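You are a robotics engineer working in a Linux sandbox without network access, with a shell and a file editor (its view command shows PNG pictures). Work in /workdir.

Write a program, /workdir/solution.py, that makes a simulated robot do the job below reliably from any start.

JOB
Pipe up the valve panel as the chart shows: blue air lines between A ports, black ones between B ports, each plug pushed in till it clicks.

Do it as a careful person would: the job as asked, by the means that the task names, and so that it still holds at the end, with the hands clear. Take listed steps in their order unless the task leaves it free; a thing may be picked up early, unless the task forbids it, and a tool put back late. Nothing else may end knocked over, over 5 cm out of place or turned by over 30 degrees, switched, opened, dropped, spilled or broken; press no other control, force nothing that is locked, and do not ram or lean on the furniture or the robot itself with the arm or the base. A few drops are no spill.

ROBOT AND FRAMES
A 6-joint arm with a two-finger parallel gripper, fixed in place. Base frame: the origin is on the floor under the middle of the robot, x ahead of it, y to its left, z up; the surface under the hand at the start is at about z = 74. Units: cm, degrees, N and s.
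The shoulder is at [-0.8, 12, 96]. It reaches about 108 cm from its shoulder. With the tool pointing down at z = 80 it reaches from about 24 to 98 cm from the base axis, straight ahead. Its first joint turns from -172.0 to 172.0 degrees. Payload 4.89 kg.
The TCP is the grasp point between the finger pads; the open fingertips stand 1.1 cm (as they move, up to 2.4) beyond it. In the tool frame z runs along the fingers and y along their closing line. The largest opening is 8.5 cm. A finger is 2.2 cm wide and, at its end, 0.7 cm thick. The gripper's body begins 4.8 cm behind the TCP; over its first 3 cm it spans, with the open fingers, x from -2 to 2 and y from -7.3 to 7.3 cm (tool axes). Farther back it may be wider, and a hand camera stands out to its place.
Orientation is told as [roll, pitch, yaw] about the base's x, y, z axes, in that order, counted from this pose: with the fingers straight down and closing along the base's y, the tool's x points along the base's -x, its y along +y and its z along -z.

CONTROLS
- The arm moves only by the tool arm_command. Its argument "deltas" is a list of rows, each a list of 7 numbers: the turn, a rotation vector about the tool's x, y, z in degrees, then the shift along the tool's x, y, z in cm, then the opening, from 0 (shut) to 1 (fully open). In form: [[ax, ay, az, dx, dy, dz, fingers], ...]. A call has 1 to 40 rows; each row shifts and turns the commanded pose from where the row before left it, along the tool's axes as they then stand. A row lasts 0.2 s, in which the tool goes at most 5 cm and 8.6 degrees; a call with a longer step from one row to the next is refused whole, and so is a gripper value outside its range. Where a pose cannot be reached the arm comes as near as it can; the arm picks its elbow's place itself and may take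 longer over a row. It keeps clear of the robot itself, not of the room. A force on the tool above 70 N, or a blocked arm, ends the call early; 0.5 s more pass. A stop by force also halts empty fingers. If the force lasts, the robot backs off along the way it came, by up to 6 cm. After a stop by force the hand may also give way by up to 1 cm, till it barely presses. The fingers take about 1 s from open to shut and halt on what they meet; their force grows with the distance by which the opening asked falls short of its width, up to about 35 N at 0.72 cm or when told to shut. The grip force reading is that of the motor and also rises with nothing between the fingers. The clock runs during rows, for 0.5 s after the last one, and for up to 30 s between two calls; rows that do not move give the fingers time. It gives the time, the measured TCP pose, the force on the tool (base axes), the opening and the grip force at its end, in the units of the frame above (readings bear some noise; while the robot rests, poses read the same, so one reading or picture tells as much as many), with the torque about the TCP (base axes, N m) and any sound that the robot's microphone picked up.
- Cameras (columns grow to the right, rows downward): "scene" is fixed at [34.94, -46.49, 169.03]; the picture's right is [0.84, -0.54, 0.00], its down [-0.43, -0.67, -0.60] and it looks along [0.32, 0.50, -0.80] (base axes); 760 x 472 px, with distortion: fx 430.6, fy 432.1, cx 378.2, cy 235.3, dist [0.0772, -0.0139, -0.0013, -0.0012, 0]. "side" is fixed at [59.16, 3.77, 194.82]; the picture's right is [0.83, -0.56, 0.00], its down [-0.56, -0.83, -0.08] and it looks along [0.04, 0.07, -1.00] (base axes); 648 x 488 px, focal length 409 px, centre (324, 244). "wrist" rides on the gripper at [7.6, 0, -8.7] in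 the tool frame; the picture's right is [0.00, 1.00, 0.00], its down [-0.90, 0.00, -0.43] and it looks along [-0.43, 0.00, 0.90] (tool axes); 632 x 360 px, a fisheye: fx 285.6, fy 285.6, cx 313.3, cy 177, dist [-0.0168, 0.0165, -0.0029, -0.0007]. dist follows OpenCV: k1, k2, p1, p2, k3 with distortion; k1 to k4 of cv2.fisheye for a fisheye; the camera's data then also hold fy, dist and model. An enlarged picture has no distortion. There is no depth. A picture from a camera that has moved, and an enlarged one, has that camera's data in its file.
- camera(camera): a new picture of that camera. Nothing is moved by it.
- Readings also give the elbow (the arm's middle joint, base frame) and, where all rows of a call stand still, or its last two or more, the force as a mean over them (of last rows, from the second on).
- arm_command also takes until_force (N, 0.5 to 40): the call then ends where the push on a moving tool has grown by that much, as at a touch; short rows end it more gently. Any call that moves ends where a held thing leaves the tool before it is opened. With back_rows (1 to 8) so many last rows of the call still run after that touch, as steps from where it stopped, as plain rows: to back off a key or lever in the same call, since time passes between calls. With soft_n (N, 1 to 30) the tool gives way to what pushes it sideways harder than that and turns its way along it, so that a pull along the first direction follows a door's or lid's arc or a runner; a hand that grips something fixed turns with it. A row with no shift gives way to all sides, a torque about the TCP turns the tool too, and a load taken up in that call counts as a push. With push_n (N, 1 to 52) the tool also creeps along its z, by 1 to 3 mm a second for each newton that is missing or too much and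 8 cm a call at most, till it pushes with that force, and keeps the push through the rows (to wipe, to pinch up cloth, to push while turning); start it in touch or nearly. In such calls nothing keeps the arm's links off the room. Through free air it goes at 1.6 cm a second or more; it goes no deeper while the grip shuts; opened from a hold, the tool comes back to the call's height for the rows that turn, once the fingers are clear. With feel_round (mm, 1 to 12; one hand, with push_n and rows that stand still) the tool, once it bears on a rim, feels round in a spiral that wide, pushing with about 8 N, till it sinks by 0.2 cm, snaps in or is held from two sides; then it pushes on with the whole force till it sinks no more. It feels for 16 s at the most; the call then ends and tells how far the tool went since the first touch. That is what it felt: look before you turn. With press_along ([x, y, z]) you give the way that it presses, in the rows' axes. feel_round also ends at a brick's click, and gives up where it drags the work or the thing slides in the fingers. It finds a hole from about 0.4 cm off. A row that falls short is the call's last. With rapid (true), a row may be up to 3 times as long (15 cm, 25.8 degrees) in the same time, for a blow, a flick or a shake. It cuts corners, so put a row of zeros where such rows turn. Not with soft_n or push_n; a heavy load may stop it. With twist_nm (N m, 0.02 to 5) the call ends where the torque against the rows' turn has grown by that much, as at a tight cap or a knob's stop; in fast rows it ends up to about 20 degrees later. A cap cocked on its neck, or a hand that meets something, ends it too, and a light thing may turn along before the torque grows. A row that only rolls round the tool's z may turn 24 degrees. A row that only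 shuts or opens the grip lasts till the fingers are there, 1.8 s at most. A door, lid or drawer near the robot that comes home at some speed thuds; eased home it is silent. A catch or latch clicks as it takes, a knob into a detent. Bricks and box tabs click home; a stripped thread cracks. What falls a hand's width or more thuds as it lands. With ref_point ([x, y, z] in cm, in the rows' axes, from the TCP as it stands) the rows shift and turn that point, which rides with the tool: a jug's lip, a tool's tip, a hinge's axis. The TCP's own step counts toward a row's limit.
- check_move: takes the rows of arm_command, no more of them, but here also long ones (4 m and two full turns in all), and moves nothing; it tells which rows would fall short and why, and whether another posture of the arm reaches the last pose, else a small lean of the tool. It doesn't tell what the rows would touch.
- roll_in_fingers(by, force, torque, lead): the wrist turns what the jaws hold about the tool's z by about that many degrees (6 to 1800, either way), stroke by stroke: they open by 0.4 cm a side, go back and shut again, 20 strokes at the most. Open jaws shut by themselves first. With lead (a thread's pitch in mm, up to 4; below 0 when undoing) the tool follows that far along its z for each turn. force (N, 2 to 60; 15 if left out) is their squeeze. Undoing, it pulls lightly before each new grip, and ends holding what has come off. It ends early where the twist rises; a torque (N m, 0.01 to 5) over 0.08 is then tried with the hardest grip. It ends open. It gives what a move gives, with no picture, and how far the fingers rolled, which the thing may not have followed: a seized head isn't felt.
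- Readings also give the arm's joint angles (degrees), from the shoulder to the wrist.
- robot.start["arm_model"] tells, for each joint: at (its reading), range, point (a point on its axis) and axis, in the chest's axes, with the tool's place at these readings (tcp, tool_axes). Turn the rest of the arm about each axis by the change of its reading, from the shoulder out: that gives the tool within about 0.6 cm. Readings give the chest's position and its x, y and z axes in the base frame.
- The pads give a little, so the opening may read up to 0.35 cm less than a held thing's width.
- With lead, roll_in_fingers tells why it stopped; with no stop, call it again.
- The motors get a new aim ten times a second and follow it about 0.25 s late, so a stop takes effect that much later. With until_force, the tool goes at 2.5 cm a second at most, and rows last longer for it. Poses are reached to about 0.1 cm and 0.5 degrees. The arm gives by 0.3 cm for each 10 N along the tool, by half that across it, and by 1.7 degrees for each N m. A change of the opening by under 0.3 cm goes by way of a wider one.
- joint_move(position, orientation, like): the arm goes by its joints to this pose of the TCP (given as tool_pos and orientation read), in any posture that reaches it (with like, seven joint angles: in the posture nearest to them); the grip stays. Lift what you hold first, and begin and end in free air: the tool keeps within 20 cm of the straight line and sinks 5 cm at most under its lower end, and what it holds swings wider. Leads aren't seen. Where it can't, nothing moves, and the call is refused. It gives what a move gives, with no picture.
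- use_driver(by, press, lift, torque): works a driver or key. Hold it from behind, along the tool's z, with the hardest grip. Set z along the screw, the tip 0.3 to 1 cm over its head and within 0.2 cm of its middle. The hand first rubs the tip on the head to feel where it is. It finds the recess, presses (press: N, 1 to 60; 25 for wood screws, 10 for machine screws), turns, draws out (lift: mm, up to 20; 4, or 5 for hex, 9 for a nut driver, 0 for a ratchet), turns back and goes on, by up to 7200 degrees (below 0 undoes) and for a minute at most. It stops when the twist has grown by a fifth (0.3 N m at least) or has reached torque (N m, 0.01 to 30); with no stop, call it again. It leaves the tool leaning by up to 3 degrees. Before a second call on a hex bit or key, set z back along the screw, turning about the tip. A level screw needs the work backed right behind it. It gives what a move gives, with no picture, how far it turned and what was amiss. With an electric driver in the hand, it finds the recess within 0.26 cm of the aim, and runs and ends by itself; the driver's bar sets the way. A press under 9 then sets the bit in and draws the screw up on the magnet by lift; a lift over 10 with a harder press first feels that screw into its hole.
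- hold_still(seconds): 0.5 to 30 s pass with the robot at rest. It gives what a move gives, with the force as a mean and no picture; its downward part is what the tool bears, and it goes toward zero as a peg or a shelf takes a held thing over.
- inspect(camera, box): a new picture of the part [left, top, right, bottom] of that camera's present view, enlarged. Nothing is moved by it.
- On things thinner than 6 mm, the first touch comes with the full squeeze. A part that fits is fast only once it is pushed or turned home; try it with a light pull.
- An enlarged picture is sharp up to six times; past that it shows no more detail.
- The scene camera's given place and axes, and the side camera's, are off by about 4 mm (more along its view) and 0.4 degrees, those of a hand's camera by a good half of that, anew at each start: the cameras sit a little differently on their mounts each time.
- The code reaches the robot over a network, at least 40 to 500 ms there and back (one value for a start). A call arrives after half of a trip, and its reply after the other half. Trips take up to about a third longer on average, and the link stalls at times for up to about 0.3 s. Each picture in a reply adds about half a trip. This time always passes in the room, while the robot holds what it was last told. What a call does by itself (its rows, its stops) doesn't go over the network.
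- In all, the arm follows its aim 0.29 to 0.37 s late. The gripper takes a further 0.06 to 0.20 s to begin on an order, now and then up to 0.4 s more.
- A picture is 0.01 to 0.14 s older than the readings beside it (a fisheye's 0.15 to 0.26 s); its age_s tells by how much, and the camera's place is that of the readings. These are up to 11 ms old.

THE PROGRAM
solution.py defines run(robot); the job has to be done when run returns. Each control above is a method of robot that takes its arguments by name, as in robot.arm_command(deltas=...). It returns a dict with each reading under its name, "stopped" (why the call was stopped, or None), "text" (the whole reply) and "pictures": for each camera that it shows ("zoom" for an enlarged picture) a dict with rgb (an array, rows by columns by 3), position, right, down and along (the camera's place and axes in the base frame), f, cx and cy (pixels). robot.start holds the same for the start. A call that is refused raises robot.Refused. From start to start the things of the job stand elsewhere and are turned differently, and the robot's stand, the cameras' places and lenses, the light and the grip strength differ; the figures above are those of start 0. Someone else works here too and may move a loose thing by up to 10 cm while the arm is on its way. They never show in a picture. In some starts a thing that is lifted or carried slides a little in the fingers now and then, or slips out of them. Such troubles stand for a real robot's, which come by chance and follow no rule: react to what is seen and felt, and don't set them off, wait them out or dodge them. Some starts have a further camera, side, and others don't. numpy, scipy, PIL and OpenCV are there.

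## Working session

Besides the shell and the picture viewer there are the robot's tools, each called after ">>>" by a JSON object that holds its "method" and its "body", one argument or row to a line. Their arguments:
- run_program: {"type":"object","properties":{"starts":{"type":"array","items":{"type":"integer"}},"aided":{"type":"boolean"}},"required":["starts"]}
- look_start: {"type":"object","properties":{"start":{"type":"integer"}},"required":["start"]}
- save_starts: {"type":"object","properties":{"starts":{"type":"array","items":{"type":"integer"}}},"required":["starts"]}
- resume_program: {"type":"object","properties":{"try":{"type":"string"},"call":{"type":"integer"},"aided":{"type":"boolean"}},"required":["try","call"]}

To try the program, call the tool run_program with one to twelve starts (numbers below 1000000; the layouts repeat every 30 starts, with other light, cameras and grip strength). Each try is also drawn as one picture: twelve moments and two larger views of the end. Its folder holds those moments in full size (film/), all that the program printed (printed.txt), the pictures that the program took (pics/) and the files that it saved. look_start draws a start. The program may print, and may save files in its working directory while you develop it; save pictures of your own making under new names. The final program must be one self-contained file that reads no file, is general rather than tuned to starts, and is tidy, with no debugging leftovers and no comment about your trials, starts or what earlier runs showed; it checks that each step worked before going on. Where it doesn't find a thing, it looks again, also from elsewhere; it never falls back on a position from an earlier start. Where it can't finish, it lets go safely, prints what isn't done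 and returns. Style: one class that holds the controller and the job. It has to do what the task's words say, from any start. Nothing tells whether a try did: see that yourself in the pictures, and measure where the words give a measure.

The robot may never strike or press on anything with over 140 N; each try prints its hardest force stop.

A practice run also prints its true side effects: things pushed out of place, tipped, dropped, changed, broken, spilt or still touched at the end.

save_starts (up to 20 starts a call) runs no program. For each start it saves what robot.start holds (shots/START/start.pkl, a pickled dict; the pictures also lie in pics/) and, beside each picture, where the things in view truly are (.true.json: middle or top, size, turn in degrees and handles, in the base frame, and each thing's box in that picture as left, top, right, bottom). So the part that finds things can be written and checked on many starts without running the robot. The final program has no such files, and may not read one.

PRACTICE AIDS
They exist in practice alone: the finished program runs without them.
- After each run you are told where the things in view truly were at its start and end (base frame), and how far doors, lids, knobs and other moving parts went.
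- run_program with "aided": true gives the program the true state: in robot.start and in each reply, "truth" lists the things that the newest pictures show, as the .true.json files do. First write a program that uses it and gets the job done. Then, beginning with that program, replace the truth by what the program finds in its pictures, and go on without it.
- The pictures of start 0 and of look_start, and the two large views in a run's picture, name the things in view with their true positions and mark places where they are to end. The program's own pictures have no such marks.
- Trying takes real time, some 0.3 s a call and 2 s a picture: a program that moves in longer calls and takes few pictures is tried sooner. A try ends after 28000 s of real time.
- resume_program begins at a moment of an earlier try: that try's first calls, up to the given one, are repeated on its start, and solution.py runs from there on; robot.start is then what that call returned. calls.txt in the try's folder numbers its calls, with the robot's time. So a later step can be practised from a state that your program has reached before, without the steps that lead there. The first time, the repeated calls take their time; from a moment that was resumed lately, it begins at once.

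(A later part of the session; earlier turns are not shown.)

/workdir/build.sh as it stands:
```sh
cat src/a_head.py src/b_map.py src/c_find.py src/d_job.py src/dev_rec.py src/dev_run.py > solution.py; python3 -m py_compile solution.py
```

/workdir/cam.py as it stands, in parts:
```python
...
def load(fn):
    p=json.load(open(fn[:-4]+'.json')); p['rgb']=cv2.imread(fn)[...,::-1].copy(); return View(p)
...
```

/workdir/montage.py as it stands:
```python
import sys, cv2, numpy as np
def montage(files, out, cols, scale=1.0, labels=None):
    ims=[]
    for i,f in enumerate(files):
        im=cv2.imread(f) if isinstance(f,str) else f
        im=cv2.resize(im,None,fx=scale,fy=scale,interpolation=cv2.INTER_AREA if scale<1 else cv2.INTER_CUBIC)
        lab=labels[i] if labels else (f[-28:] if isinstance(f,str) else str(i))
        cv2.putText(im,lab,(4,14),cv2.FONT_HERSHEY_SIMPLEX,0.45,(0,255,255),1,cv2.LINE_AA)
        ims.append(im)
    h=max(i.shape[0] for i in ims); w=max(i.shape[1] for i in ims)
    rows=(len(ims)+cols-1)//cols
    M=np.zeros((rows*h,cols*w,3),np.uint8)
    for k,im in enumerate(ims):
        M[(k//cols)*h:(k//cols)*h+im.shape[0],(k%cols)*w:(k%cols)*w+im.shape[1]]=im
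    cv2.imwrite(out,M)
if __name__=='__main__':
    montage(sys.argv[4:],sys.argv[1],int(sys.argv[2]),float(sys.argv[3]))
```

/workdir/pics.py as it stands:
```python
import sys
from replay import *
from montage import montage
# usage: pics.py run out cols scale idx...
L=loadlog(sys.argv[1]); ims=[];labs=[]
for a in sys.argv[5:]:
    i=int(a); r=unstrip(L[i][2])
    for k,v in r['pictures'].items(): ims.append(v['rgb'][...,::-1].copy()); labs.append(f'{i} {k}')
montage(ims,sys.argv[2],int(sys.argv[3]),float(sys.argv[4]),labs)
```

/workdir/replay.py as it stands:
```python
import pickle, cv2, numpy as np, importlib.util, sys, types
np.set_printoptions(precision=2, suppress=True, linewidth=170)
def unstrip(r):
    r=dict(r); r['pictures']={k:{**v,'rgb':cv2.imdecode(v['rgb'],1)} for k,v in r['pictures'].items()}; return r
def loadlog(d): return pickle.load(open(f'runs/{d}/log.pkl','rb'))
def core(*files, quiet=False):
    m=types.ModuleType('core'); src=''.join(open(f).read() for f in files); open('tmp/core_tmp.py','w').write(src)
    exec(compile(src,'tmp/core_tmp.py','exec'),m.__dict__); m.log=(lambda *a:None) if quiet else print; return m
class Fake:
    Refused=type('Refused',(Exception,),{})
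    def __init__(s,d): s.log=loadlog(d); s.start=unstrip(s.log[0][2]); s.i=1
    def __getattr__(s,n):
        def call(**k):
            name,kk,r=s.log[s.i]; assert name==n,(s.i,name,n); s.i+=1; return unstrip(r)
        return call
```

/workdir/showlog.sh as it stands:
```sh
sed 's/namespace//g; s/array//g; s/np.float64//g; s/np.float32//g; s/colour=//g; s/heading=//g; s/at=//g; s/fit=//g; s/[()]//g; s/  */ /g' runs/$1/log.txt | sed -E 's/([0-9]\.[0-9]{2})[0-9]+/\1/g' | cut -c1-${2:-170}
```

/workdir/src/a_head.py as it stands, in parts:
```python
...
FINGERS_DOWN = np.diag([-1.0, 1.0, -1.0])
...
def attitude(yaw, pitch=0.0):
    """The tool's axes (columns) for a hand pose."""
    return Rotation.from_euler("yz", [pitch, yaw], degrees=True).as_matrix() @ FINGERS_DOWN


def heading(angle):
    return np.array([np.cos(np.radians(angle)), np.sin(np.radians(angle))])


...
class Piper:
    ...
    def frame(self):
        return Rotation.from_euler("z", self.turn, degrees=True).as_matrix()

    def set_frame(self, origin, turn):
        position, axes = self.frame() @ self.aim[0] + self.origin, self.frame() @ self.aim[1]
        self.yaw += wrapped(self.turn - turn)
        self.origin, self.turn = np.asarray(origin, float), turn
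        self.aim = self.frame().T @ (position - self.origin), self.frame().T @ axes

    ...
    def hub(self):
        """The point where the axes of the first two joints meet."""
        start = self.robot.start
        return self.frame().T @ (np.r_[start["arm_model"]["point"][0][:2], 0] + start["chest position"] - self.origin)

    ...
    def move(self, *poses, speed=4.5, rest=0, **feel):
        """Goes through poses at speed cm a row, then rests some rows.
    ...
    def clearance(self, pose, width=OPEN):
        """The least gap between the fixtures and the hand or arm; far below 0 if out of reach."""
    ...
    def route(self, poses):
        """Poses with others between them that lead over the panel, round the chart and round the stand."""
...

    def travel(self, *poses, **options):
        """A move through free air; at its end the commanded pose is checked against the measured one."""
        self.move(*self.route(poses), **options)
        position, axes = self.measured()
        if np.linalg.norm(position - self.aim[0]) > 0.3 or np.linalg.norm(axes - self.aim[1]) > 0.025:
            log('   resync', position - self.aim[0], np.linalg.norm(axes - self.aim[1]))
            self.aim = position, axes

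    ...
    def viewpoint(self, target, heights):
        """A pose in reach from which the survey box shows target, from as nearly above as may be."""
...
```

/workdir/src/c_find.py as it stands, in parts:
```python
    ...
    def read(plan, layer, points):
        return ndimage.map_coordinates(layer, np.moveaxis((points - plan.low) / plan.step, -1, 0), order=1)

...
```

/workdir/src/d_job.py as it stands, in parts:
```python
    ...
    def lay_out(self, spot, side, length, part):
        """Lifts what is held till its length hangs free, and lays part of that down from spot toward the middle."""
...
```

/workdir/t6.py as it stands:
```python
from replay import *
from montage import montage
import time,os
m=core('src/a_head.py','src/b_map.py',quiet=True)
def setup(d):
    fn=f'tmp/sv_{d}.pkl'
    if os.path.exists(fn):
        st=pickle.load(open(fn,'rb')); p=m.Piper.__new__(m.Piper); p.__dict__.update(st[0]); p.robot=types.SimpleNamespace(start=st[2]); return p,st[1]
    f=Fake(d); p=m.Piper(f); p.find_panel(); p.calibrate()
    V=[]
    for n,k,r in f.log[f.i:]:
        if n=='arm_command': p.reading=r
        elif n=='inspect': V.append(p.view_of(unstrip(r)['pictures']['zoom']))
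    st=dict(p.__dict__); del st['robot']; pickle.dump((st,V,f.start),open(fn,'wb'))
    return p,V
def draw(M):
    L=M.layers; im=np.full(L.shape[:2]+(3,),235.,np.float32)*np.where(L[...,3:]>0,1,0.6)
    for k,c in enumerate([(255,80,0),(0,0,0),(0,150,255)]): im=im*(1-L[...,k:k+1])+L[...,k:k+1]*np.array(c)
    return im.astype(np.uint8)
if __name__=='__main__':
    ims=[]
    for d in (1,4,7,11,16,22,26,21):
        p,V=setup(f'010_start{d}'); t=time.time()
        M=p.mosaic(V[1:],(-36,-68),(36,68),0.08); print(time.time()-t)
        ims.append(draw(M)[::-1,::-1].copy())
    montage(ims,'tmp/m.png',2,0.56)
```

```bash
            options = [option for option in options if np.isfinite(option[0])]
            log('options', [(round(float(o[0]), 1), o[1].colour, o[2].at if o[2] else 'hose') for o in options])
            if options:
                return lines, *min(options, key=lambda option: option[0])[1:]
        raise RuntimeError("no loose line was found")

    def start_line(self):
        """Takes a loose line and plugs one of its ends in."""
        lines, line, plug, hold = self.choose_line()
        self.side = 1 if line.plugs[0].at[1] > 0 else -1
        if plug is None:
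            self.fetch(line, *hold)
            return
        pairs = sorted((pair for pair in self.pairs if pair[0] % 2 == line.colour and self.plugged.isdisjoint(pair)),
                       key=lambda pair: -self.side * PORT_Y[list(pair)].mean())
        alike = sum(other.colour == line.colour and len(other.plugs) == 2 for other in lines)
        pair = pairs[np.clip(alike, 1, min(len(pairs), 2)) - 1]
        options = []
        for side, port in ((1, pair[1]), (-1, pair[0])):
            cost, spot = self.landing(line, side, port)
            options.append((cost + 4 * (side != self.side), side, port, spot))
        _, side, port, spot = min(options, key=lambda option: option[0])
        log('line', pair, port, options)
        self.pick(plug)
        self.lay_out(spot, side, LINE_LENGTH, 0.5)
        if not self.insert(port):
            self.regrips += 1
            self.put_down()

    def free_end(self, port, side):
        """The line that sits in a port, with its loose plug if that can be found."""
        near = [(-15, PORT_Y[port] + side * out) for out in (6, 34)]
        rear = PORTS[port] - (3.5, 0, 0)
        for spots in (near, near[:1] + [spot for spot in WHOLE_BENCH if np.linalg.norm(np.subtract(spot, near[0])) > 20]):
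            self.survey(spots)
            view = min(self.plan.views, key=lambda view: np.linalg.norm(view.eye[:2] - rear[:2]))
            start = np.r_[on_plane(view, project(view, rear), 2, BENCH + 0.5)[:2], 180.0]
            plugs = [plug for plug in self.plan.plugs
                     if plug.colour == port % 2 and np.linalg.norm(plug.at - rear[:2]) < LINE_LENGTH]
            way, plug = self.trace(port % 2, start, plugs)
            if plug is not None:
                return SimpleNamespace(colour=port % 2, way=way, plugs=[plug])
        single = [line.plugs[0] for line in self.loose_lines()
                  if len(line.plugs) == 1 and any(line.plugs[0] is plug for plug in plugs)]
        return SimpleNamespace(colour=port % 2, way=way, plugs=single if len(single) == 1 else [])

    def finish_line(self, first, second):
        """Plugs the free end of the line that sits in first into second."""
        side = np.sign(PORT_Y[second] - PORT_Y[first])
        line = self.free_end(first, side)
        log('mate', first, line.plugs)
        if not line.plugs or self.grasp_cost(self.plug_grasp(line.plugs[0]), line.plugs[0]) > 14:
            self.draw_in(line, first, side)
            return
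        self.pick(line.plugs[0])
        here = self.pose()
        self.move(lifted(here, 3), self.eased([*(0.9 * here[:2] + 0.1 * PORTS[first, :2]), BENCH + 12, *here[3:]]), speed=2.5)
        if not self.insert(second):
            self.regrips += 1
            self.put_down(first)

    def check_ports(self):
        """Looks at all ports from above, and notes which of them hold a plug that is right home."""
        self.opening = 1.0
        for y in (12, -12):
            self.travel(self.viewpoint((-3, y), (32, 28, 24)), rest=2)
            self.look(SURVEY_BOX)

    # ---------------------------------------------------------------- the job

    def half_fitted(self):
        """The ports of the line that has one end in, the fitted one first; or None."""
        return next((sorted(pair, key=lambda port: port not in self.plugged) for pair in self.pairs
                     if len(self.plugged.intersection(pair)) == 1), None)

    def undone(self):
        return [pair for pair in self.pairs if not self.plugged.issuperset(pair)]

    def recover(self):
        """After a setback: brings the hand into free air and lays down what it holds."""
        here = self.pose()
        outward = (here[:3] - self.hub())[:2] / np.linalg.norm((here[:3] - self.hub())[:2])
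        rise = np.clip(BENCH + 14 - here[2], 0, 10)
        ways = [here + (*(out * outward), rise, 0, 0) for out in (0, 6, -6, 12)]
        self.move(max(ways, key=lambda pose: min(self.clearance(pose), 3)), speed=2.0, until_force=20)
        if self.holds_plug():
            self.put_down((self.half_fitted() or [None])[0])
        elif self.opening == 0:
            self.let_go()

    def step(self):
        """Does the next part of the job."""
        if not self.pairs:
            self.find_panel()
            self.read_chart(self.calibrate())
        elif self.half_fitted():
            self.finish_line(*self.half_fitted())
        else:
            self.start_line()
        if not self.undone():
            self.check_ports()

    def work(self):
        troubled = False
        for _ in range(40):
            try:
                if troubled:
                    troubled = False
                    self.recover()
                self.step()
                if not self.undone():
                    print("All six air lines are plugged in as the chart shows.")
                    return
            except (RuntimeError, self.robot.Refused) as trouble:
                log('TROUBLE', trouble)
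                troubled = True
        print("Not done:", self.undone())
EOF
python3 - <<'EOF'
s=open('/workdir/src/dev_run.py').read()
a=s.index('        p.find_panel()'); b=s.index('    finally')
s=s[:a]+'        p.work()\n'+s[b:]
s=s.replace("L[..., 3:] > 0","L[..., 3:4] > 0")
s=s.replace("REC = []","def dev_scene(p): p.robot.camera(camera='scene')\n\n\nREC = []")
open('/workdir/src/dev_run.py','w').write(s)
EOF
sh build.sh; python3 -c "import numpy,scipy,cv2,sys;print(numpy.__version__,scipy.__version__,cv2.__version__,sys.version)"; grep -n "heard" runs/011_start16/log.txt | head -2; python3 - <<'EOF'
from replay import *
L=loadlog('011_start4')
print(set(str(r.get('heard')) for n,k,r in L)); print(set(str(r.get('stopped'))[:90] for n,k,r in L))
print([r['text'][-420:] for n,k,r in L if 'feel_round' in k][:2])
EOF
```

```text
2.3.5 1.16.1 4.12.0 3.13.15 (main, Aug  5 2026, 12:25:43) [GCC 15.3.0]
{'snap', 'None'}
{'stopped in row 10: the force on the tool changed by as much as was asked; the commanded po', 'None', 'stopped in row 4: the force on the tool changed by as much as was asked; the commanded pos', 'stopped in row 4: it sank and bears again, or is held from two sides; the commanded pose i', 'stopped in row 16: the force on the tool changed by as much as was asked; the commanded po'}
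[": 26.8\njoint angles: [1.2, 23.8, 0.0, 119.4, 141.3, 89.8, 0.7]\nelbow: [23.11, 1.3, 134.72]\njoints allow a turn about the tool's z of: [170.0, -170.0]\nthe tool went since the first touch: [0.74, -0.03, -0.48]\nchest position: [0.01, -0.0, 95.99]\nchest axes: [[1.0, 0.0, 0.0], [0.0, 1.0, 0.0], [0.0, 0.0, 1.0]]\nstopped in row 4: it sank and bears again, or is held from two sides; the commanded pose is now the measured one"]
```

```bash
cd /workdir && python3 -c "
import json;d=json.load(open('shots/4/pics/000_scene.true.json')) if __import__('os').path.exists('shots/4/pics/000_scene.true.json') else None
print(str(d)[:900])"; ls shots/4 shots/4/pics; grep -n "def \|^[A-Z]" lib.py | head -20
```

```text
{'time_s': 0.0, 'things': [{'name': 'blue air line', 'centre': [60.0, 42.6, 74.5], 'corners': [[69.9, 50.3, 74.6], [52.0, 38.8, 74.9], [53.9, 36.4, 74.7], [69.9, 50.3, 74.6]], 'top_z': 74.9, 'box': [152, 371, 332, 404]}, {'name': 'blue air plug', 'centre': [71.8, 51.3, 74.6], 'size': [1.4, 1.2, 4.6], 'yaw': -63.0, 'tilt': 90, 'foot_top_z': [74.0, 75.2], 'box': [115, 387, 155, 399]}, {'name': 'blue air plug', 'centre': [68.8, 45.0, 74.7], 'size': [1.4, 1.2, 4.6], 'yaw': -64.0, 'tilt': 87, 'foot_top_z': [73.9, 75.4], 'box': [174, 369, 210, 380]}, {'name': 'black air line', 'centre': [64.8, 41.8, 74.3], 'corners': [[56.9, 44.2, 74.5], [56.1, 41.2, 74.2], [77.5, 40.7, 74.6], [77.5, 40.7, 74.6]], 'top_z': 74.6, 'box': [170, 339, 291, 405]}, {'name': 'black air plug', 'centre': [79.6, 40.1, 74.6], 'size': [1.4, 1.2, 4.6], 'yaw': -106.0, 'tilt': 90, 'foot_top_z': [74.0, 75.2], 'box': [156, 326,
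shots/4:
pics
start.pkl

shots/4/pics:
000_scene.json
000_scene.png
000_scene.true.json
000_side.json
000_side.png
000_side.true.json
000_wrist.json
000_wrist.png
000_wrist.true.json
3:R0=np.diag([-1.,1.,-1.])
4:def rot_of(o): return Rot.from_euler('xyz',o,degrees=True).as_matrix()@R0
6:    def __init__(s,robot):
9:    def rows(s,p,R,step=4.5,ang=8.0,g=None):
18:    def go(s,p,R=None,step=4.5,ang=8.0,g=None,**kw):
```

```bash
cd /workdir && cat > t15.py <<'EOF'
from replay import *
import t6,json,itertools
from scipy.spatial.transform import Rotation
m=core('src/a_head.py','src/b_map.py','src/c_find.py','src/d_job.py',quiet=True); m.dump=lambda *a:None; m.dev_scene=lambda p:None
p0,V=t6.setup('010_start4')
for d in (1,4,7,11,16,22,26,21):
    q,_=t6.setup(f'010_start{d}'); q.__class__=m.Piper; print(d,q.hub(),q.turn)
class Kin:
    Refused=type('R',(Exception,),{})
    def __init__(s,start): s.start=start; s.p=np.array(start['tool_pos']); s.R=m.FINGERS_DOWN.copy(); s.bad=[]; s.n=[]
    def arm_command(s,deltas,**k):
        assert len(deltas)<=40; s.n.append(len(deltas))
        for r in deltas:
            assert np.linalg.norm(r[:3])<8.6 and np.linalg.norm(r[3:6])<5,r
            s.p=s.p+s.R@r[3:6]; s.R=s.R@Rotation.from_rotvec(r[:3],degrees=True).as_matrix()
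            P=s.piper; pos=P.frame().T@(s.p-P.origin); ax=P.frame().T@s.R
            pose=np.array([*pos,np.degrees(np.arctan2(-ax[0,1],ax[1,1])),np.degrees(np.arctan2(ax[2,0],-ax[2,2]))])
            c=P.clearance(pose,8.5*r[6])
            if c<0.3: s.bad.append((round(c,1),pose.round(0)))
        return dict(tool_pos=s.p,orientation=Rotation.from_matrix(s.R@m.FINGERS_DOWN).as_euler('xyz',degrees=True),stopped=None,gripper_width=1.4,force=[0,0,0])
if __name__=='__main__':
  for dist,turn,y in itertools.product((51.5,62),(-45,0,45),(0,)):
    k=Kin(p0.robot.start); p=m.Piper(k); k.piper=p; p.mount=p0.mount
    p.set_frame([*(np.array([6,0])+dist*m.heading(turn)),0],turn); p.fixtures=np.concatenate([m.PANEL,m.CHART+(0,4,0)])
    p.move([-12,0,100,0,0]); k.bad=[]
    print('==',dist,turn)
    for s in [*m.LEFT_SIDE,*(m.LEFT_SIDE*(1,-1)),*m.WHOLE_BENCH]+[(-15,y) for y in (-20,-8,0,4,11,20)]:
        v=p.viewpoint(s,(42,38,34,30))
        if v is None: print('none',s); continue
        eye=v[:3]+m.attitude(*v[3:])@p.mount[0]
        if np.linalg.norm(eye[:2]-s)>13 or eye[2]<112: print('  far',s,eye,v[4])
        p.travel(v)
        if k.bad: print('   bad travel',s,len(k.bad),k.bad[len(k.bad)//2]); k.bad=[]
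    p.opening=0
    for g,spot,side in (((15,40,76.5,20,0),(-18,17),1),((19,-24,76.5,0,0),(-18,-30),-1),((5,45,76.5,-30,0),(-15,-12),-1),((0,-33,76.5,-30,0),(-21,14),1),((-18,30,76.5,90,0),(-21,33),1)):
        p.move(g); k.bad=[]; k.n=[]
        p.lay_out(np.array(spot,float),side,m.LINE_LENGTH,0.5)
        print(g,k.n,p.pose(),len(k.bad),k.bad[len(k.bad)//2:][:1])
EOF
python3 t15.py
```

```text
1 [-56.37   0.12  96.08] 0.07877718634656604
4 [-51.51   0.    96.06] 0.08392504750388453
7 [-53.13   0.67  96.13] 44.93516089622298
11 [-53.17   0.78  96.1 ] 45.00161525141023
16 [-58.28  -4.23  96.02] 44.98525543639827
22 [-51.42   0.2   96.12] 0.03876611059758386
26 [-51.43 -14.85  96.06] 0.0035676408730660053
21 [-58.3   -0.71  96.08] -45.004920145001144
== 51.5 -45
(15, 40, 76.5, 20, 0) [28, 37, 30, 30] [-18.    -4.95  93.95   0.     0.  ] 0 []
(19, -24, 76.5, 0, 0) [28, 37, 28, 30] [-18.    -8.05  93.95   0.     0.  ] 6 [(np.float64(-0.3), array([ 18., -24.,  79.,  -0.,   0.]))]
(5, 45, 76.5, -30, 0) [29, 37, 38, 30] [-15.     9.95  93.95   0.     0.  ] 0 []
(0, -33, 76.5, -30, 0) [29, 37, 38, 31] [-21.    -7.95  93.95   0.     0.  ] 0 []
(-18, 30, 76.5, 90, 0) [38, 37, 8, 30] [-21.    11.05  93.95   0.     0.  ] 0 []
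== 51.5 0
(15, 40, 76.5, 20, 0) [28, 37, 30, 30] [-18.    -4.95  93.95   0.     0.  ] 0 []
(19, -24, 76.5, 0, 0) [28, 37, 28, 30] [-18.    -8.05  93.95   0.     0.  ] 6 [(np.float64(-0.3), array([ 18., -24.,  79.,   0.,   0.]))]
(5, 45, 76.5, -30, 0) [29, 37, 38, 30] [-15.     9.95  93.95   0.     0.  ] 0 []
(0, -33, 76.5, -30, 0) [29, 37, 38, 31] [-21.    -7.95  93.95   0.     0.  ] 0 []
(-18, 30, 76.5, 90, 0) [38, 37, 8, 30] [-21.    11.05  93.95   0.     0.  ] 0 []
== 51.5 45
(15, 40, 76.5, 20, 0) [28, 37, 30, 31] [-18.    -4.95  93.95   0.     0.  ] 1 [(-10.0, array([-18.,   5., 104.,  -0.,   7.]))]
(19, -24, 76.5, 0, 0) [28, 37, 28, 30] [-18.    -8.05  93.95   0.     0.  ] 6 [(np.float64(-0.3), array([ 18., -24.,  79.,  -0.,   0.]))]
(5, 45, 76.5, -30, 0) [29, 37, 38, 30] [-15.     9.95  93.95   0.     0.  ] 0 []
(0, -33, 76.5, -30, 0) [29, 37, 38, 31] [-21.    -7.95  93.95   0.     0.  ] 2 [(-10.0, array([-21.,   4., 106.,  -0.,  15.]))]
(-18, 30, 76.5, 90, 0) [38, 37, 8, 31] [-21.    11.05  93.95   0.    12.  ] 0 []
== 62 -45
  far (22, 32) [  7.  32. 116.] -3.65382405805331
  far (22, -32) [  7. -32. 116.] -3.65382405805331
(15, 40, 76.5, 20, 0) [30, 37, 24, 30] [-18.    -4.95  93.95   0.     0.  ] 0 []
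(19, -24, 76.5, 0, 0) [31, 37, 22, 30] [-18.    -8.05  93.95   0.     0.  ] 6 [(np.float64(-0.3), array([ 18., -24.,  79.,  -0.,  -0.]))]
(5, 45, 76.5, -30, 0) [29, 37, 38, 30] [-15.     9.95  93.95   0.     0.  ] 0 []
(0, -33, 76.5, -30, 0) [29, 37, 38, 30] [-21.    -7.95  93.95   0.     0.  ] 0 []
(-18, 30, 76.5, 90, 0) [38, 37, 8, 30] [-21.    11.05  93.95   0.     0.  ] 0 []
== 62 0
  far (22, 32) [  7.  32. 116.] -3.65382405805331
  far (22, -32) [  7. -32. 116.] -3.65382405805331
(15, 40, 76.5, 20, 0) [30, 37, 24, 30] [-18.    -4.95  93.95   0.     0.  ] 0 []
(19, -24, 76.5, 0, 0) [31, 37, 22, 30] [-18.    -8.05  93.95   0.     0.  ] 6 [(np.float64(-0.3), array([ 18., -24.,  79.,   0.,  -0.]))]
(5, 45, 76.5, -30, 0) [29, 37, 38, 30] [-15.     9.95  93.95   0.     0.  ] 0 []
(0, -33, 76.5, -30, 0) [29, 37, 38, 30] [-21.    -7.95  93.95   0.     0.  ] 0 []
(-18, 30, 76.5, 90, 0) [38, 37, 8, 30] [-21.    11.05  93.95   0.     0.  ] 0 []
== 62 45
  far (22, 32) [  7.  32. 116.] -3.65382405805331
  far (22, -32) [  7. -32. 116.] -3.65382405805331
(15, 40, 76.5, 20, 0) [30, 37, 24, 30] [-18.    -4.95  93.95   0.     0.  ] 0 []
(19, -24, 76.5, 0, 0) [31, 37, 22, 30] [-18.    -8.05  93.95   0.     0.  ] 6 [(np.float64(-0.3), array([ 18., -24.,  79.,   0.,  -0.]))]
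(5, 45, 76.5, -30, 0) [29, 37, 38, 30] [-15.     9.95  93.95   0.     0.  ] 0 []
(0, -33, 76.5, -30, 0) [29, 37, 38, 30] [-21.    -7.95  93.95   0.     0.  ] 0 []
(-18, 30, 76.5, 90, 0) [38, 37, 8, 30] [-21.    11.05  93.95   0.     0.  ] 0 []
```

```bash
cd /workdir && python3 - <<'EOF'
import re
s=open('src/a_head.py').read()
s=s.replace('''    def travel(self, *poses, **options):
        """A move through free air; at its end the commanded pose is checked against the measured one."""
        self.move(*self.route(poses), **options)''','''    def travel(self, *poses, speed=4.5):
        """A move through free air, to rest; there the commanded pose is checked against the measured one."""
        self.move(*self.route(poses), speed=speed, rest=2)''')
open('src/a_head.py','w').write(s)
for f in ('a_head','b_map','d_job'):
    s=open(f'src/{f}.py').read()
    s='\n'.join(l.replace(', rest=2)',')') if 'self.travel(' in l else l for l in s.split('\n'))
    open(f'src/{f}.py','w').write(s)
EOF
grep -n "self.travel(" src/*.py | cut -c1-150; sh build.sh
```

```text
src/a_head.py:529:            self.travel(self.eased([1.5, y, BENCH + 38.5, 0, -52]))
src/b_map.py:70:                self.travel(pose)
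src/d_job.py:58:        self.travel(lifted(pose, 5), pose)
src/d_job.py:91:        self.travel(lifted(grasp, 16), lifted(grasp, 10))
src/d_job.py:156:        self.travel([*here[:2], max(here[2], BENCH + 11), *here[3:]], lifted(pose, 8), lifted(pose, 2), speed=2.5)
src/d_job.py:203:        self.travel(seat + (-7, 0, 7, 0, 0), seat + (-7, 0, 1, 0, 0), speed=2.5)
src/d_job.py:304:            self.travel(self.viewpoint((-3, y), (32, 28, 24)))
```

>>> {"method": "run_program", "body": {
  "starts": [1,4,11,22]
}}

```text
start 1: the program ran to its end; ended at 793 s after 343 calls; force stops 0; side effects: none; picture: runs/013_start1/film.png
truly, at the start (base frame, cm): blue air line middle [64.8, 47.2, 74.2]; blue air plug middle [79.5, 50.1, 74.6], turned -83.0 degrees; blue air plug middle [73.4, 45.9, 74.6], turned -83.0 degrees; black air line middle [51.0, 43.4, 74.2]; black air plug middle [65.8, 41.3, 74.6], turned -102.0 degrees; black air plug middle [58.6, 39.5, 74.6], turned -104.0 degrees; blue air line middle [61.3, 29.6, 74.2]; blue air plug middle [75.2, 35.3, 74.6], turned -73.0 degrees; blue air plug middle [70.0, 30.1, 74.6], turned -73.0 degrees; black air line middle [76.0, -18.5, 77.9]; black air plug middle [87.8, -20.4, 74.6], turned -88.0 degrees; black air plug middle [81.4, -24.2, 74.6], turned -88.0 degrees; blue air line middle [61.2, -35.8, 74.2]; blue air plug middle [76.2, -37.0, 74.6], turned -100.0 degrees; blue air plug middle [69.2, -39.3, 74.6], turned -100.0 degrees; black air line middle [66.0, -41.2, 74.2]
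truly, at the end (base frame, cm): blue air line middle [51.6, 1.4, 75.4]; blue air plug middle [61.5, 14.5, 77.6], turned -89.0 degrees; blue air plug middle [61.5, -10.0, 77.6], turned -90.0 degrees; black air line middle [50.8, 8.7, 75.4]; black air plug middle [61.5, 19.1, 77.6], turned -90.0 degrees; black air plug middle [61.5, 1.6, 77.6], turned -90.0 degrees; blue air line middle [50.9, 15.9, 75.9]; blue air plug middle [61.5, 5.4, 77.6], turned -90.0 degrees; blue air plug middle [61.5, 22.9, 77.6], turned 90.0 degrees; black air line middle [52.0, -0.1, 76.8]; black air plug middle [61.5, -13.8, 77.6], turned 91.0 degrees; black air plug middle [61.5, 10.7, 77.6], turned -89.0 degrees; blue air line middle [50.8, -10.0, 76.1]; blue air plug middle [61.5, -19.1, 77.6], turned 90.0 degrees; blue air plug middle [61.5, -2.3, 77.6], turned -90.0 degrees; black air line middle [51.1, -16.2, 75.5]
All six air lines are plugged in as the chart shows.

start 4: the program ran to its end; ended at 858 s after 375 calls; force stops 0; side effects: none; picture: runs/013_start4/film.png
truly, at the start (base frame, cm): blue air line middle [60.0, 42.6, 74.5]; blue air plug middle [71.8, 51.3, 74.6], turned -63.0 degrees; blue air plug middle [68.8, 45.0, 74.7], turned -64.0 degrees; black air line middle [64.8, 41.8, 74.3]; black air plug middle [79.6, 40.1, 74.6], turned -106.0 degrees; black air plug middle [72.7, 38.5, 74.6], turned -98.0 degrees; blue air line middle [50.9, 37.0, 74.2]; blue air plug middle [65.0, 32.0, 74.6], turned -115.0 degrees; blue air plug middle [57.7, 31.6, 74.6], turned -115.0 degrees; black air line middle [50.5, -29.0, 74.2]; black air plug middle [65.5, -29.0, 74.6], turned -95.0 degrees; black air plug middle [58.7, -31.8, 74.6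], turned -95.0 degrees; blue air line middle [58.4, -35.3, 74.3]; blue air plug middle [73.4, -37.0, 74.6], turned -101.0 degrees; blue air plug middle [66.0, -39.2, 74.6], turned -104.0 degrees; black air line middle [54.6, -39.6, 74.3]
truly, at the end (base frame, cm): blue air line middle [46.4, 16.8, 76.3]; blue air plug middle [56.5, 5.4, 77.6], turned -91.0 degrees; blue air plug middle [56.5, 22.9, 77.6], turned 90.0 degrees; black air line middle [47.4, 6.2, 76.3]; black air plug middle [56.5, 19.1, 77.6], turned 90.0 degrees; black air plug middle [56.5, 1.6, 77.6], turned -90.0 degrees; blue air line middle [46.6, 1.6, 75.4]; blue air plug middle [56.5, 14.5, 77.6], turned -90.0 degrees; blue air plug middle [56.5, -10.0, 77.6], turned -90.0 degrees; black air line middle [46.0, -13.6, 76.6]; black air plug middle [56.5, -22.9, 77.6], turned 90.0 degrees; black air plug middle [56.5, -6.1, 77.6], turned -90.0 degrees; blue air line middle [45.5, -11.9, 75.5]; blue air plug middle [56.5, -2.3, 77.6], turned -90.0 degrees; blue air plug middle [56.5, -19.1, 77.6], turned -90.0 degrees; black air line middle [47.2, -1.5, 76.5]
All six air lines are plugged in as the chart shows.

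start 11: the program ran to its end; ended at 1598 s after 668 calls; force stops 0; side effects: none; picture: runs/013_start11/film.png
truly, at the start (base frame, cm): blue air line middle [16.6, 72.8, 74.2]; blue air plug middle [25.1, 85.2, 74.6], turned -39.0 degrees; blue air plug middle [23.6, 77.9, 74.6], turned -40.0 degrees; black air line middle [28.0, 68.8, 74.3]; black air plug middle [41.5, 75.2, 74.6], turned -71.0 degrees; black air plug middle [36.7, 69.8, 74.6], turned -70.0 degrees; blue air line middle [20.9, 64.0, 74.4]; blue air plug middle [29.3, 77.0, 74.6], turned -39.0 degrees; blue air plug middle [26.8, 69.2, 74.8], turned -31.0 degrees; black air line middle [61.4, 8.6, 74.2]; black air plug middle [70.8, 20.2, 74.6], turned -45.0 degrees; black air plug middle [68.7, 13.1, 74.6], turned -45.0 degrees; blue air line middle [68.4, 5.2, 74.3]; blue air plug middle [76.2, 18.0, 74.6], turned -38.0 degrees; blue air plug middle [75.7, 10.2, 74.7], turned -40.0 degrees; black air line middle [77.1, 11.5, 74.2]
truly, at the end (base frame, cm): blue air line middle [36.3, 29.7, 75.9]; blue air plug middle [32.8, 46.2, 77.5], turned -44.0 degrees; blue air plug middle [50.5, 29.3, 77.6], turned -45.0 degrees; black air line middle [29.7, 35.5, 75.9]; black air plug middle [30.0, 49.9, 77.6], turned -45.0 degrees; black air plug middle [42.4, 37.5, 77.6], turned -45.0 degrees; blue air line middle [43.0, 25.8, 76.1]; blue air plug middle [57.0, 22.9, 77.6], turned -46.0 degrees; blue air plug middle [45.1, 34.8, 77.6], turned 135.0 degrees; black air line middle [45.7, 21.3, 75.7]; black air plug middle [59.7, 20.2, 77.6], turned -45.0 degrees; black air plug middle [47.8, 32.1, 77.6], turned -45.0 degrees; blue air line middle [69.3, 5.0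, 74.2]; blue air plug middle [76.2, 18.0, 74.6], turned -38.0 degrees; blue air plug middle [75.9, 11.1, 74.6], turned -33.0 degrees; black air line middle [37.8, 28.2, 76.2]
All six air lines are plugged in as the chart shows.

start 22: the program ran to its end; ended at 901 s after 378 calls; force stops 0; side effects: none; picture: runs/013_start22/film.png
truly, at the start (base frame, cm): blue air line middle [55.9, 45.0, 74.3]; blue air plug middle [67.5, 53.4, 74.6], turned -62.0 degrees; blue air plug middle [63.9, 49.3, 74.6], turned -52.0 degrees; black air line middle [53.5, 45.4, 74.5]; black air plug middle [68.1, 40.3, 74.6], turned -104.0 degrees; black air plug middle [59.0, 39.8, 74.7], turned -116.0 degrees; blue air line middle [48.1, 37.6, 74.4]; blue air plug middle [59.7, 28.8, 74.6], turned -138.0 degrees; blue air plug middle [54.8, 32.4, 74.6], turned -114.0 degrees; black air line middle [63.5, -32.0, 74.5]; black air plug middle [77.5, -27.6, 74.6], turned -81.0 degrees; black air plug middle [71.5, -29.6, 74.6], turned -68.0 degrees; blue air line middle [62.8, -34.5, 74.2]; blue air plug middle [77.7, -36.2, 74.6], turned -100.0 degrees; blue air plug middle [70.5, -38.3, 74.6], turned -102.0 degrees; black air line middle [47.6, -52.3, 74.2]
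truly, at the end (base frame, cm): blue air line middle [47.1, 3.2, 75.4]; blue air plug middle [56.5, -10.0, 77.6], turned -90.0 degrees; blue air plug middle [56.5, 14.5, 77.6], turned 91.0 degrees; black air line middle [45.4, 9.5, 75.6]; black air plug middle [56.4, 19.1, 77.5], turned -89.0 degrees; black air plug middle [56.4, 1.6, 77.6], turned -91.0 degrees; blue air line middle [46.5, 12.8, 76.6]; blue air plug middle [56.5, 22.9, 77.6], turned 89.0 degrees; blue air plug middle [56.5, 5.4, 77.6], turned 90.0 degrees; black air line middle [45.6, -15.9, 75.5]; black air plug middle [56.5, -6.1, 77.6], turned -90.0 degrees; black air plug middle [56.5, -22.9, 77.6], turned -90.0 degrees; blue air line middle [45.6, -10.0, 76.5]; blue air plug middle [56.5, -19.1, 77.6], turned 91.0 degrees; blue air plug middle [56.5, -2.3, 77.6], turned -90.0 degrees; black air line middle [46.5, -2.1, 75.6]
All six air lines are plugged in as the chart shows.
```

```bash
cd /workdir; sh showlog.sh 013_start11 150 | grep -v "trace\|  pre \|resync" | head -150
```

```text
[3 0] match 0 -15 8.11 [44.02, 36.92], 45.11
[5 0] match 35 -15 12.0 [44.25, 37.01], 45.39
[17 0] calib 31 0.00 [44.15 37.04 -0.06] 45.04 [ 0.07 0.04 0.17 -0.21 -0.03 -0.05]
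[19 0] chart [2 0 3 5 4 1] [0.99 0.99 0.99 0.99 0.99 1. ] [0.92 0.07 0.95 0.31 0.95 0.31] -0.07
[25 0] options [4.0, 0, [10.44, 34.95], 3.1, 0, [17.75, 38.7 ], 10.7, 0, 'hose', 0.8, 0, [14.38, 43.39], 1.3, 0, [20.61, 47.49], 7.7, 0, 'hose', 6.9, 
[25 0] line 2, 8 8 [-6.8, 1, 8, [-18., 18.], 4.17, -1, 2, [-18. , -13.5]]
[27 0] pick 0, [14.26, 43.4 ], 5.0, 1.0 0.0, 0.0 [13.56 43.34 76.5 5. 0. ]
[31 54] shut 1.4 [13.51 43.32 76.56] [ 0.03 -0.08 -0.02]
[37 83] laid [ 9.66 40.21 121.9 0. 0. ] [-18. 18.] 1.33
[39 0] hold 1.72 2.6 0.88
[43 92] pre 8 [ -1.86 -10. 79.5 0. 0. ] [ -3.5 -10.06 79.59] 1.33
[44 96] push True [-1.82 -9.99 79.44] [-2.76 0.92 0.1 ] True
[45 98] pull [ -1.93 -10.01 79.43] [ 8.75 3.68 -4.28]
[52 0] mate 8 [0, [-23.15, 16.54], 101.0, 0.99]
[54 0] pick 0, [-23.24, 16.8 ], 100.0, 0.98 0.0, 0.0 [-23.12 16.11 76.5 100. 0. ]
[59 124] shut 1.4 [-23.06 16.19 76.53] [-0.01 -0.02 0.7 ]
[62 0] hold 1.38 2.22 0.84
[66 137] pre 2 [-1.74 14.5 79.47 0. 0. ] [-3.45 14.51 79.44] 1.4
[67 142] push True [-1.43 14.51 79.49] [-0.99 0.14 -0.2 ] True
[68 144] pull [-1.47 14.49 79.45] [ 8.45 3.07 -2.71]
[77 0] options [3.9, 0, [10.44, 34.95], 3.0, 0, [17.74, 38.7 ], 10.5, 0, 'hose', 6.9, 1, [17.91, 28.42], 12.1, 1, 'hose']
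[77 0] line 0, 4 4 [-6.8, 1, 4, [-18. , 33.4], 1.34, -1, 0, [-21. , 0.9]]
[79 0] pick 0, [17.6 , 38.68], 6.0, 1.0 0.0, 0.0 [16.9 38.61 76.5 6. 0. ]
[84 174] shut 1.4 [16.86 38.64 76.5 ] [0.16 0.13 0.63]
[90 202] laid [ 11.04 37.68 121.9 0. 0. ] [-18. 33.4] 1.4
[92 0] hold 1.68 2.48 0.8
[95 210] pre 4 [-1.85 5.4 79.43 0. 0. ] [-3.56 5.45 79.48] 1.4
[96 215] push True [-1.73 5.43 79.44] [-1.63 -0.35 0. ] True
[97 216] pull [-1.75 5.45 79.42] [ 4.89 -2.8 -1.83]
[104 0] mate 4 [0, [-19.47, 32.47], 73.0, 0.96]
[106 0] pick 0, [-19.5 , 32.69], 73.0, 0.95 0.24, 0.0 [-19.7 32.02 76.75 73. 0. ]
[112 245] shut 1.22 [-19.61 32.02 76.95] [ 1.46 -0.22 7.17]
[115 0] hold 1.96 2.92 0.96
[115 0] put down [-8. 22. 76.5 0. 0. ]
[123 0] mate 4 [0, [-6.87, 23.06], 14.0, 0.93]
[125 0] pick 0, [-7.16, 22.84], 13.0, 1.0 0.09, 0.0 [-7.84 22.68 76.75 13. 0. ]
[131 283] shut 1.22 [-7.78 22.71 76.83] [ 0.6 -1.07 3.7 ]
[134 0] hold 1.7 2.72 1.02
[134 0] put down [-12. 34. 76.5 0. 0. ]
[142 0] mate 4 [0, [-11.31, 34.21], 37.0, 0.99]
[144 0] pick 0, [-11.43, 34.17], 36.0, 1.0 4.41e-05, 0.0 [-11.99 33.76 76.5 36. 0. ]
[150 320] shut 1.43 [-12. 33.74 76.55] [0.23 0.08 0.05]
[153 0] hold 1.68 2.52 0.84
[157 331] pre 0 [-1.81 22.9 79.5 0. 0. ] [-3.56 22.86 79.55] 1.43
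[158 336] push True [-1.77 22.92 79.53] [-0.71 0.71 0.4 ] True
[159 338] pull [-1.81 22.93 79.49] [ 6.46 -0.38 -2.74]
[168 0] options [9.3, 1, 'hose']
[173 372] pinch [-12. 22.68 76.5 7. 0. ] [-11.92 22.64 76.57] 0.49 [-0.12 -0.04 -0.08] 31.8
[179 398] laid [-12. 30. 113.9 0. 0. ] [-18. 38.] 0.38
[188 0] options [0.9, 0, [-24.83, 36.77], 2.4, 0, [-14.23, 22.19], 10.6, 0, 'hose', 4.7, 1, [-10.21, 21.58], 13.2, 1, 'hose', 5.6, 1, [-20.67, 29.62],
[188 0] line 6, 10 10 [-1.58, 1, 10, [-18. , 5.9], 4.18, -1, 6, [-18. , -30.3]]
[190 0] pick 0, [-24.9 , 36.83], 121.0, 1.0 0.0, 0.0 [-24.54 36.23 76.5 121. 0. ]
[195 434] shut 1.4 [-24.58 36.24 76.5 ] [0.08 0.13 0.14]
[201 465] laid [-24.55 36.14 121.9 0. 0. ] [-18. 5.9] 1.4
[203 0] hold 1.56 2.4 0.83
[207 474] pre 10 [ -1.78 -19.1 79.44 0. 0. ] [ -3.43 -19.07 79.43] 1.4
[208 478] push True [ -1.72 -19.09 79.49] [-0.99 0.14 -0.1 ] True
[209 480] pull [ -1.73 -19.09 79.48] [ 5.62 0.94 -1.35]
[216 0] mate 10 [0, [-22.2 , 3.48], 50.0, 0.99]
[216 0] draw in [-23.18 -8.97 76.5 -12. 0. ] 24.0 [-12.14 -0.62] 12.05
[221 506] pinch [-23.18 -8.97 76.5 -12. 0. ] [-23.15 -9.03 76.65] 0.26 [ 0.13 -0.15 -0.1 ] 31.7
[228 0] mate 10 [0, [-17.58, 6.5 ], 98.0, 0.98]
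[228 0] draw in [-16.8 -0.79 76.5 -81. 0. ] 32.0 [-16.87 4.59] 14.89
[233 546] pinch [-16.8 -0.79 76.5 -81. 0. ] [-16.81 -0.8 76.63] 0.56 [0.11 0.06 0.04] 31.8
[260 0] mate 10 [0, [-16.84, 1.89], 86.0, 0.95]
[260 0] draw in [-10.82 5.73 76.5 49. 0. ] 33.0 [-15.38 6.31] 13.89
[265 627] pinch [-10.82 5.73 76.5 49. 0. ] [-10.73 5.77 76.48] 0.24 [0.04 0.18 0.34] 31.1
[292 0] mate 10 [0, [-16.87, 1.87], 82.0, 0.96]
[292 0] draw in [-9.13 7.02 76.5 47. 0. ] 35.0 [-16.1 7.85] 11.89
[297 700] pinch [-9.13 7.02 76.5 47. 0. ] [-9.23 6.99 76.55] 0.22 [-0.13 0.19 0.17] 31.6
[324 0] mate 10 [0, [-16.85, 1.86], 81.0, 0.94]
[324 0] draw in [-11.4 3.62 76.5 56. 0. ] 31.0 [-14.66 4.77] 14.69
[329 775] pinch [-11.4 3.62 76.5 56. 0. ] [-11.48 3.65 76.65] 0.21 [-0.16 0.19 -0.21] 32.2
[356 0] mate 10 [0, [-16.88, 1.82], 82.0, 0.94]
[356 0] draw in [-9.99 5.16 76.5 52. 0. ] 33.0 [-15.38 6.31] 13.89
[361 848] pinch [-9.99 5.16 76.5 52. 0. ] [-9.96 5.17 76.55] 0.34 [0.16 0.11 0.12] 30.0
[388 0] mate 10 [0, [-16.89, 1.86], 81.0, 0.95]
[388 0] draw in [-11.19 3.65 76.5 52. 0. ] 31.0 [-14.66 4.77] 14.69
[393 922] pinch [-11.19 3.65 76.5 52. 0. ] [-11.2 3.65 76.55] 0.22 [0.08 0.04 0.11] 31.3
[420 0] mate 10 [0, [-16.88, 1.87], 80.0, 0.95]
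[420 0] draw in [-8.58 6.74 76.5 52. 0. ] 35.0 [-16.1 7.85] 11.89
[425 996] pinch [-8.58 6.74 76.5 52. 0. ] [-8.53 6.72 76.65] 0.02 [-0.1 0.17 0.1 ] 27.9
[452 0] mate 10 [0, [-16.9 , 1.87], 81.0, 0.96]
[452 0] draw in [-16.86 -2.72 76.5 -86. 0. ] 22.0 [-11.42 -2.16] 11.30
[457 1075] pinch [-16.86 -2.72 76.5 -86. 0. ] [-16.87 -2.68 76.91] 0.56 [-0.1 -0.06 0.07] 31.8
[464 0] mate 10 [0, [-14.63, -0.33], 86.0, 0.81]
[464 0] draw in [-16.54 -12.84 76.5 38.26 0. ] 30.0 [-14.3 4. ] 14.32
[469 1110] pinch [-16.54 -12.84 76.5 38.26 0. ] [-16.49 -12.8 76.84] 0.27 [ 0.07 -0.21 1.27] 31.8
[476 0] mate 10 [0, [-12.68, -5.8 ], -135.0, 0.81]
[478 0] pick 0, [-12.85, -5.95], -134.0, 0.83 0.14, 0.0 [ -12.37 -5.44 76.75 -134. 0. ]
[481 1153] shut 1.33 [-12.34 -5.25 76.94] [ 0.44 -0.62 2.72]
[484 0] hold 1.36 2.24 0.88
[485 1163] pre 6 [-1.96 -2.3 79.89 0. 0. ] [-3.66 -2.35 79.93] 1.23
[486 1168] push True [-1.72 -2.22 79.91] [-0.85 0.42 -2.4 ] True
[487 1170] pull [-1.74 -2.23 79.9 ] [ 5.42 1.04 -4.77]
[496 0] options [2.3, 1, [-19.17, 3.66], 12.7, 1, 'hose', 11.1, 1, 'hose']
[496 0] line 1, 5 5 [-6.8, 1, 5, [-18. , 29.6], 4.14, -1, 1, [-18. , -8.9]]
[498 0] pick 1, [-19.34, 3.75], 122.0, 0.99 0.0, 0.0 [-18.97 3.16 76.5 122. 0. ]
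[503 1204] shut 1.4 [-19.05 3.12 76.51] [-0.52 -0.2 1.94]
[509 1231] laid [-19. 30. 121.9 0. 0. ] [-18. 29.6] 1.4
[511 0] hold 1.46 2.32 0.85
[515 1240] pre 5 [-1.79 1.6 79.47 0. 0. ] [-3.45 1.62 79.4 ] 1.4
[516 1245] push True [-1.58 1.61 79.52] [ 0.28 -0.28 0.2 ] True
[517 1247] pull [-1.61 1.6 79.49] [3.44 3.8 0.62]
[524 0] mate 5 [1, [-24.66, 25.34], 116.0, 0.87]
[526 0] pick 1, [-24.78, 25.48], 115.0, 0.99 0.0, 0.0 [-24.48 24.85 76.5 115. 0. ]
[529 1272] shut 1.24 [-24.52 24.87 76.51] [0.24 0.07 1.67]
[532 0] hold 1.6 2.52 0.91
[535 1285] pre 1 [-1.75 19.1 79.48 0. 0. ] [-3.47 19.15 79.46] 1.24
[536 1290] push True [-1.52 19.12 79.38] [-0.64 -0.49 -1.8 ] True
[537 1291] pull [-1.54 19.13 79.36] [ 6. 0.93 -4.69]
[546 0] options []
[552 0] options [2.9, 1, [ 12.85, -45.3 ], 3.4, 1, [ 20.05, -43.5 ], 10.1, 1, 'hose', 0.5, 1, [ 0.3 , -34.32], 8.0, 1, 'hose']
[552 0] line 3, 9 3 [4.19, 1, 9, [-18. , 14.2], -6.8, -1, 3, [-18. , -17.3]]
[554 0] pick 1, [ 0.26, -34.36], 0.0, 0.96 0.0, 0.0 [ -0.44 -34.36 76.5 -0. 0. ]
[559 1340] shut 1.4 [ -0.43 -34.28 76.51] [0.1 0.2 0.34]
[560 1344] TROUBLE a move ended early stopped in row 15: the held thing left the tool; the commanded pose is now the measured one
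[569 0] options [2.8, 1, [ 12.8 , -45.33], 3.4, 1, [ 19.98, -43.51], 10.1, 1, 'hose', 6.7, 1, [ 1.16, -34.81], 8.8, 1, 'hose']
[569 0] line 3, 9 3 [4.19, 1, 9, [-18. , 14.2], -6.8, -1, 3, [-18. , -17.3]]
[571 0] pick 1, [ 12.79, -45.34], -15.0, 0.90 0.00, 0.0 [ 12.12 -45.16 76.5 -15. 0. ]
[576 1378] shut 1.4 [ 12.08 -45.22 76.53] [ 0.09 0.21 -0.24]
[582 1407] laid [ 7.71 -41. 121.9 0. 0. ] [-18. -17.3] 1.4
[584 0] hold 1.6 2.44 0.83
[586 1414] pre 3 [-1.82 10.7 79.48 0. 0. ] [-3.52 10.71 79.48] 1.4
[587 1419] push True [-1.73 10.71 79.5 ] [-2.61 2.19 0.1 ] True
[588 1420] pull [-1.75 10.7 79.49] [ 4.57 3.5 -3.36]
[595 0] mate 3 [1, [-22.7 , -15.84], -96.0, 0.94]
[597 0] pick 1, [-22.75, -15.94], -97.0, 0.98 0.0, 0.0 [-22.66 -15.25 76.5 -97. 0. ]
[601 1448] shut 1.38 [-22.73 -15.27 76.49] [ 0.01 -0.01 3.14]
[604 0] hold 1.5 2.42 0.91
[608 1461] pre 9 [ -1.77 -13.8 79.44 0. 0. ] [ -3.46 -13.72 79.42] 1.38
[609 1466] push True [ -1.53 -13.77 79.41] [-3.68 0.57 0. ] True
[610 1467] pull [ -1.56 -13.78 79.38] [ 5.57 0.54 -1.53]
[619 0] options [6.2, 1, [ 1.15, -34.8 ], 8.1, 1, 'hose']
[619 0] line 7, 11 7 [1.09, 1, 11, [-21. , -0.9], -6.42, -1, 7, [-18. , -31.1]]
[621 0] pick 1, [ 1.26, -34.82], 2.0, 0.96 0.09, 0.0 [ 0.56 -34.84 76.75 2. 0. ]
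[627 1501] shut 1.4 [ 0.57 -34.85 76.73] [-0.13 0.12 0.37]
[633 1528] laid [ 0.73 -34.89 121.9 0. 0. ] [-18. -31.1] 1.4
[635 0] hold 1.58 2.42 0.83
[638 1536] pre 7 [-1.79 -6.1 79.68 0. 0. ] [-3.47 -6.09 79.67] 1.4
[639 1540] push True [-1.68 -6.08 79.69] [-0.71 -0.42 -0.7 ] True
[640 1542] pull [-1.72 -6.1 79.65] [ 4.59 0.47 -0.06]
[647 0] mate 7 [1, [-12.76, -23.86], -89.0, 0.96]
[649 0] pick 1, [-12.84, -23.93], -89.0, 0.96 0.0, 0.0 [-12.85 -23.23 76.5 -89. 0. ]
[652 1567] shut 1.4 [-12.74 -23.19 76.5 ] [0.32 0.06 1.18]
[655 0] hold 1.5 2.34 0.83
[659 1579] pre 11 [ -1.84 -22.9 79.45 0. 0. ] [ -3.6 -22.85 79.37] 1.4
[660 1584] push True [ -1.59 -22.88 79.49] [-1.48 1.49 -0.5 ] True
[661 1586] pull [ -1.63 -22.88 79.46] [ 5.04 2.86 -0.75]
```

```bash
cd /workdir && python3 - <<'EOF'
import cv2,glob
from montage import montage
fs=[f'runs/013_start11/plan_{i:04d}.png' for i in (77,104,123,142,168,188)]
ims=[cv2.imread(f)[100:900,0:1000] for f in fs]
montage(ims,'tmp/m.png',3,0.6,[f[-8:-4] for f in fs])
from replay import *
L=loadlog('013_start11')
for i in range(168,181):
    n,k,r=L[i]; print(i,n,r.get('time'),r.get('tool_pos'),r.get('force'),r.get('gripper_width'),r.get('heard'),str(r.get('stopped'))[:50])
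EOF
python3 pics.py 013_start11 tmp/m2.png 2 1.0 176 178
```

```text
168 inspect None None None None None None
169 arm_command 359.8 [19.71, 44.94, 86.7] [0.7, 0.8, -0.2] 2.69 None None
170 arm_command 361.5 [19.47, 44.56, 78.31] [0.8, 1.4, -0.1] 2.69 None None
171 arm_command 364.6 [19.17, 44.39, 76.38] [0.2, -0.2, 0.8] 2.69 None stopped in row 12: the force on the tool changed b
172 arm_command 365.9 [19.71, 44.6, 76.51] [0.9, 0.2, 0.3] 2.69 None None
173 arm_command 372.0 [19.71, 44.6, 76.51] [0.2, -0.3, 0.2] 0.49 None None
174 arm_command 377.6 [14.45, 49.76, 99.85] [-2.4, 0.1, 1.2] 0.38 pop, pop None
175 arm_command 385.9 [14.61, 49.75, 113.95] [-0.2, 0.1, -1.1] 0.38 None None
176 camera None None None None None None
177 arm_command 389.6 [4.71, 51.26, 113.84] [0.6, 0.2, -0.4] 0.38 None None
178 camera None None None None None None
179 arm_command 397.8 [22.93, 32.83, 81.92] [0.6, -0.5, -0.1] 0.38 None None
180 arm_command 399.1 [22.94, 32.93, 79.91] [-0.9, -0.7, 0.4] 0.38 None None
```

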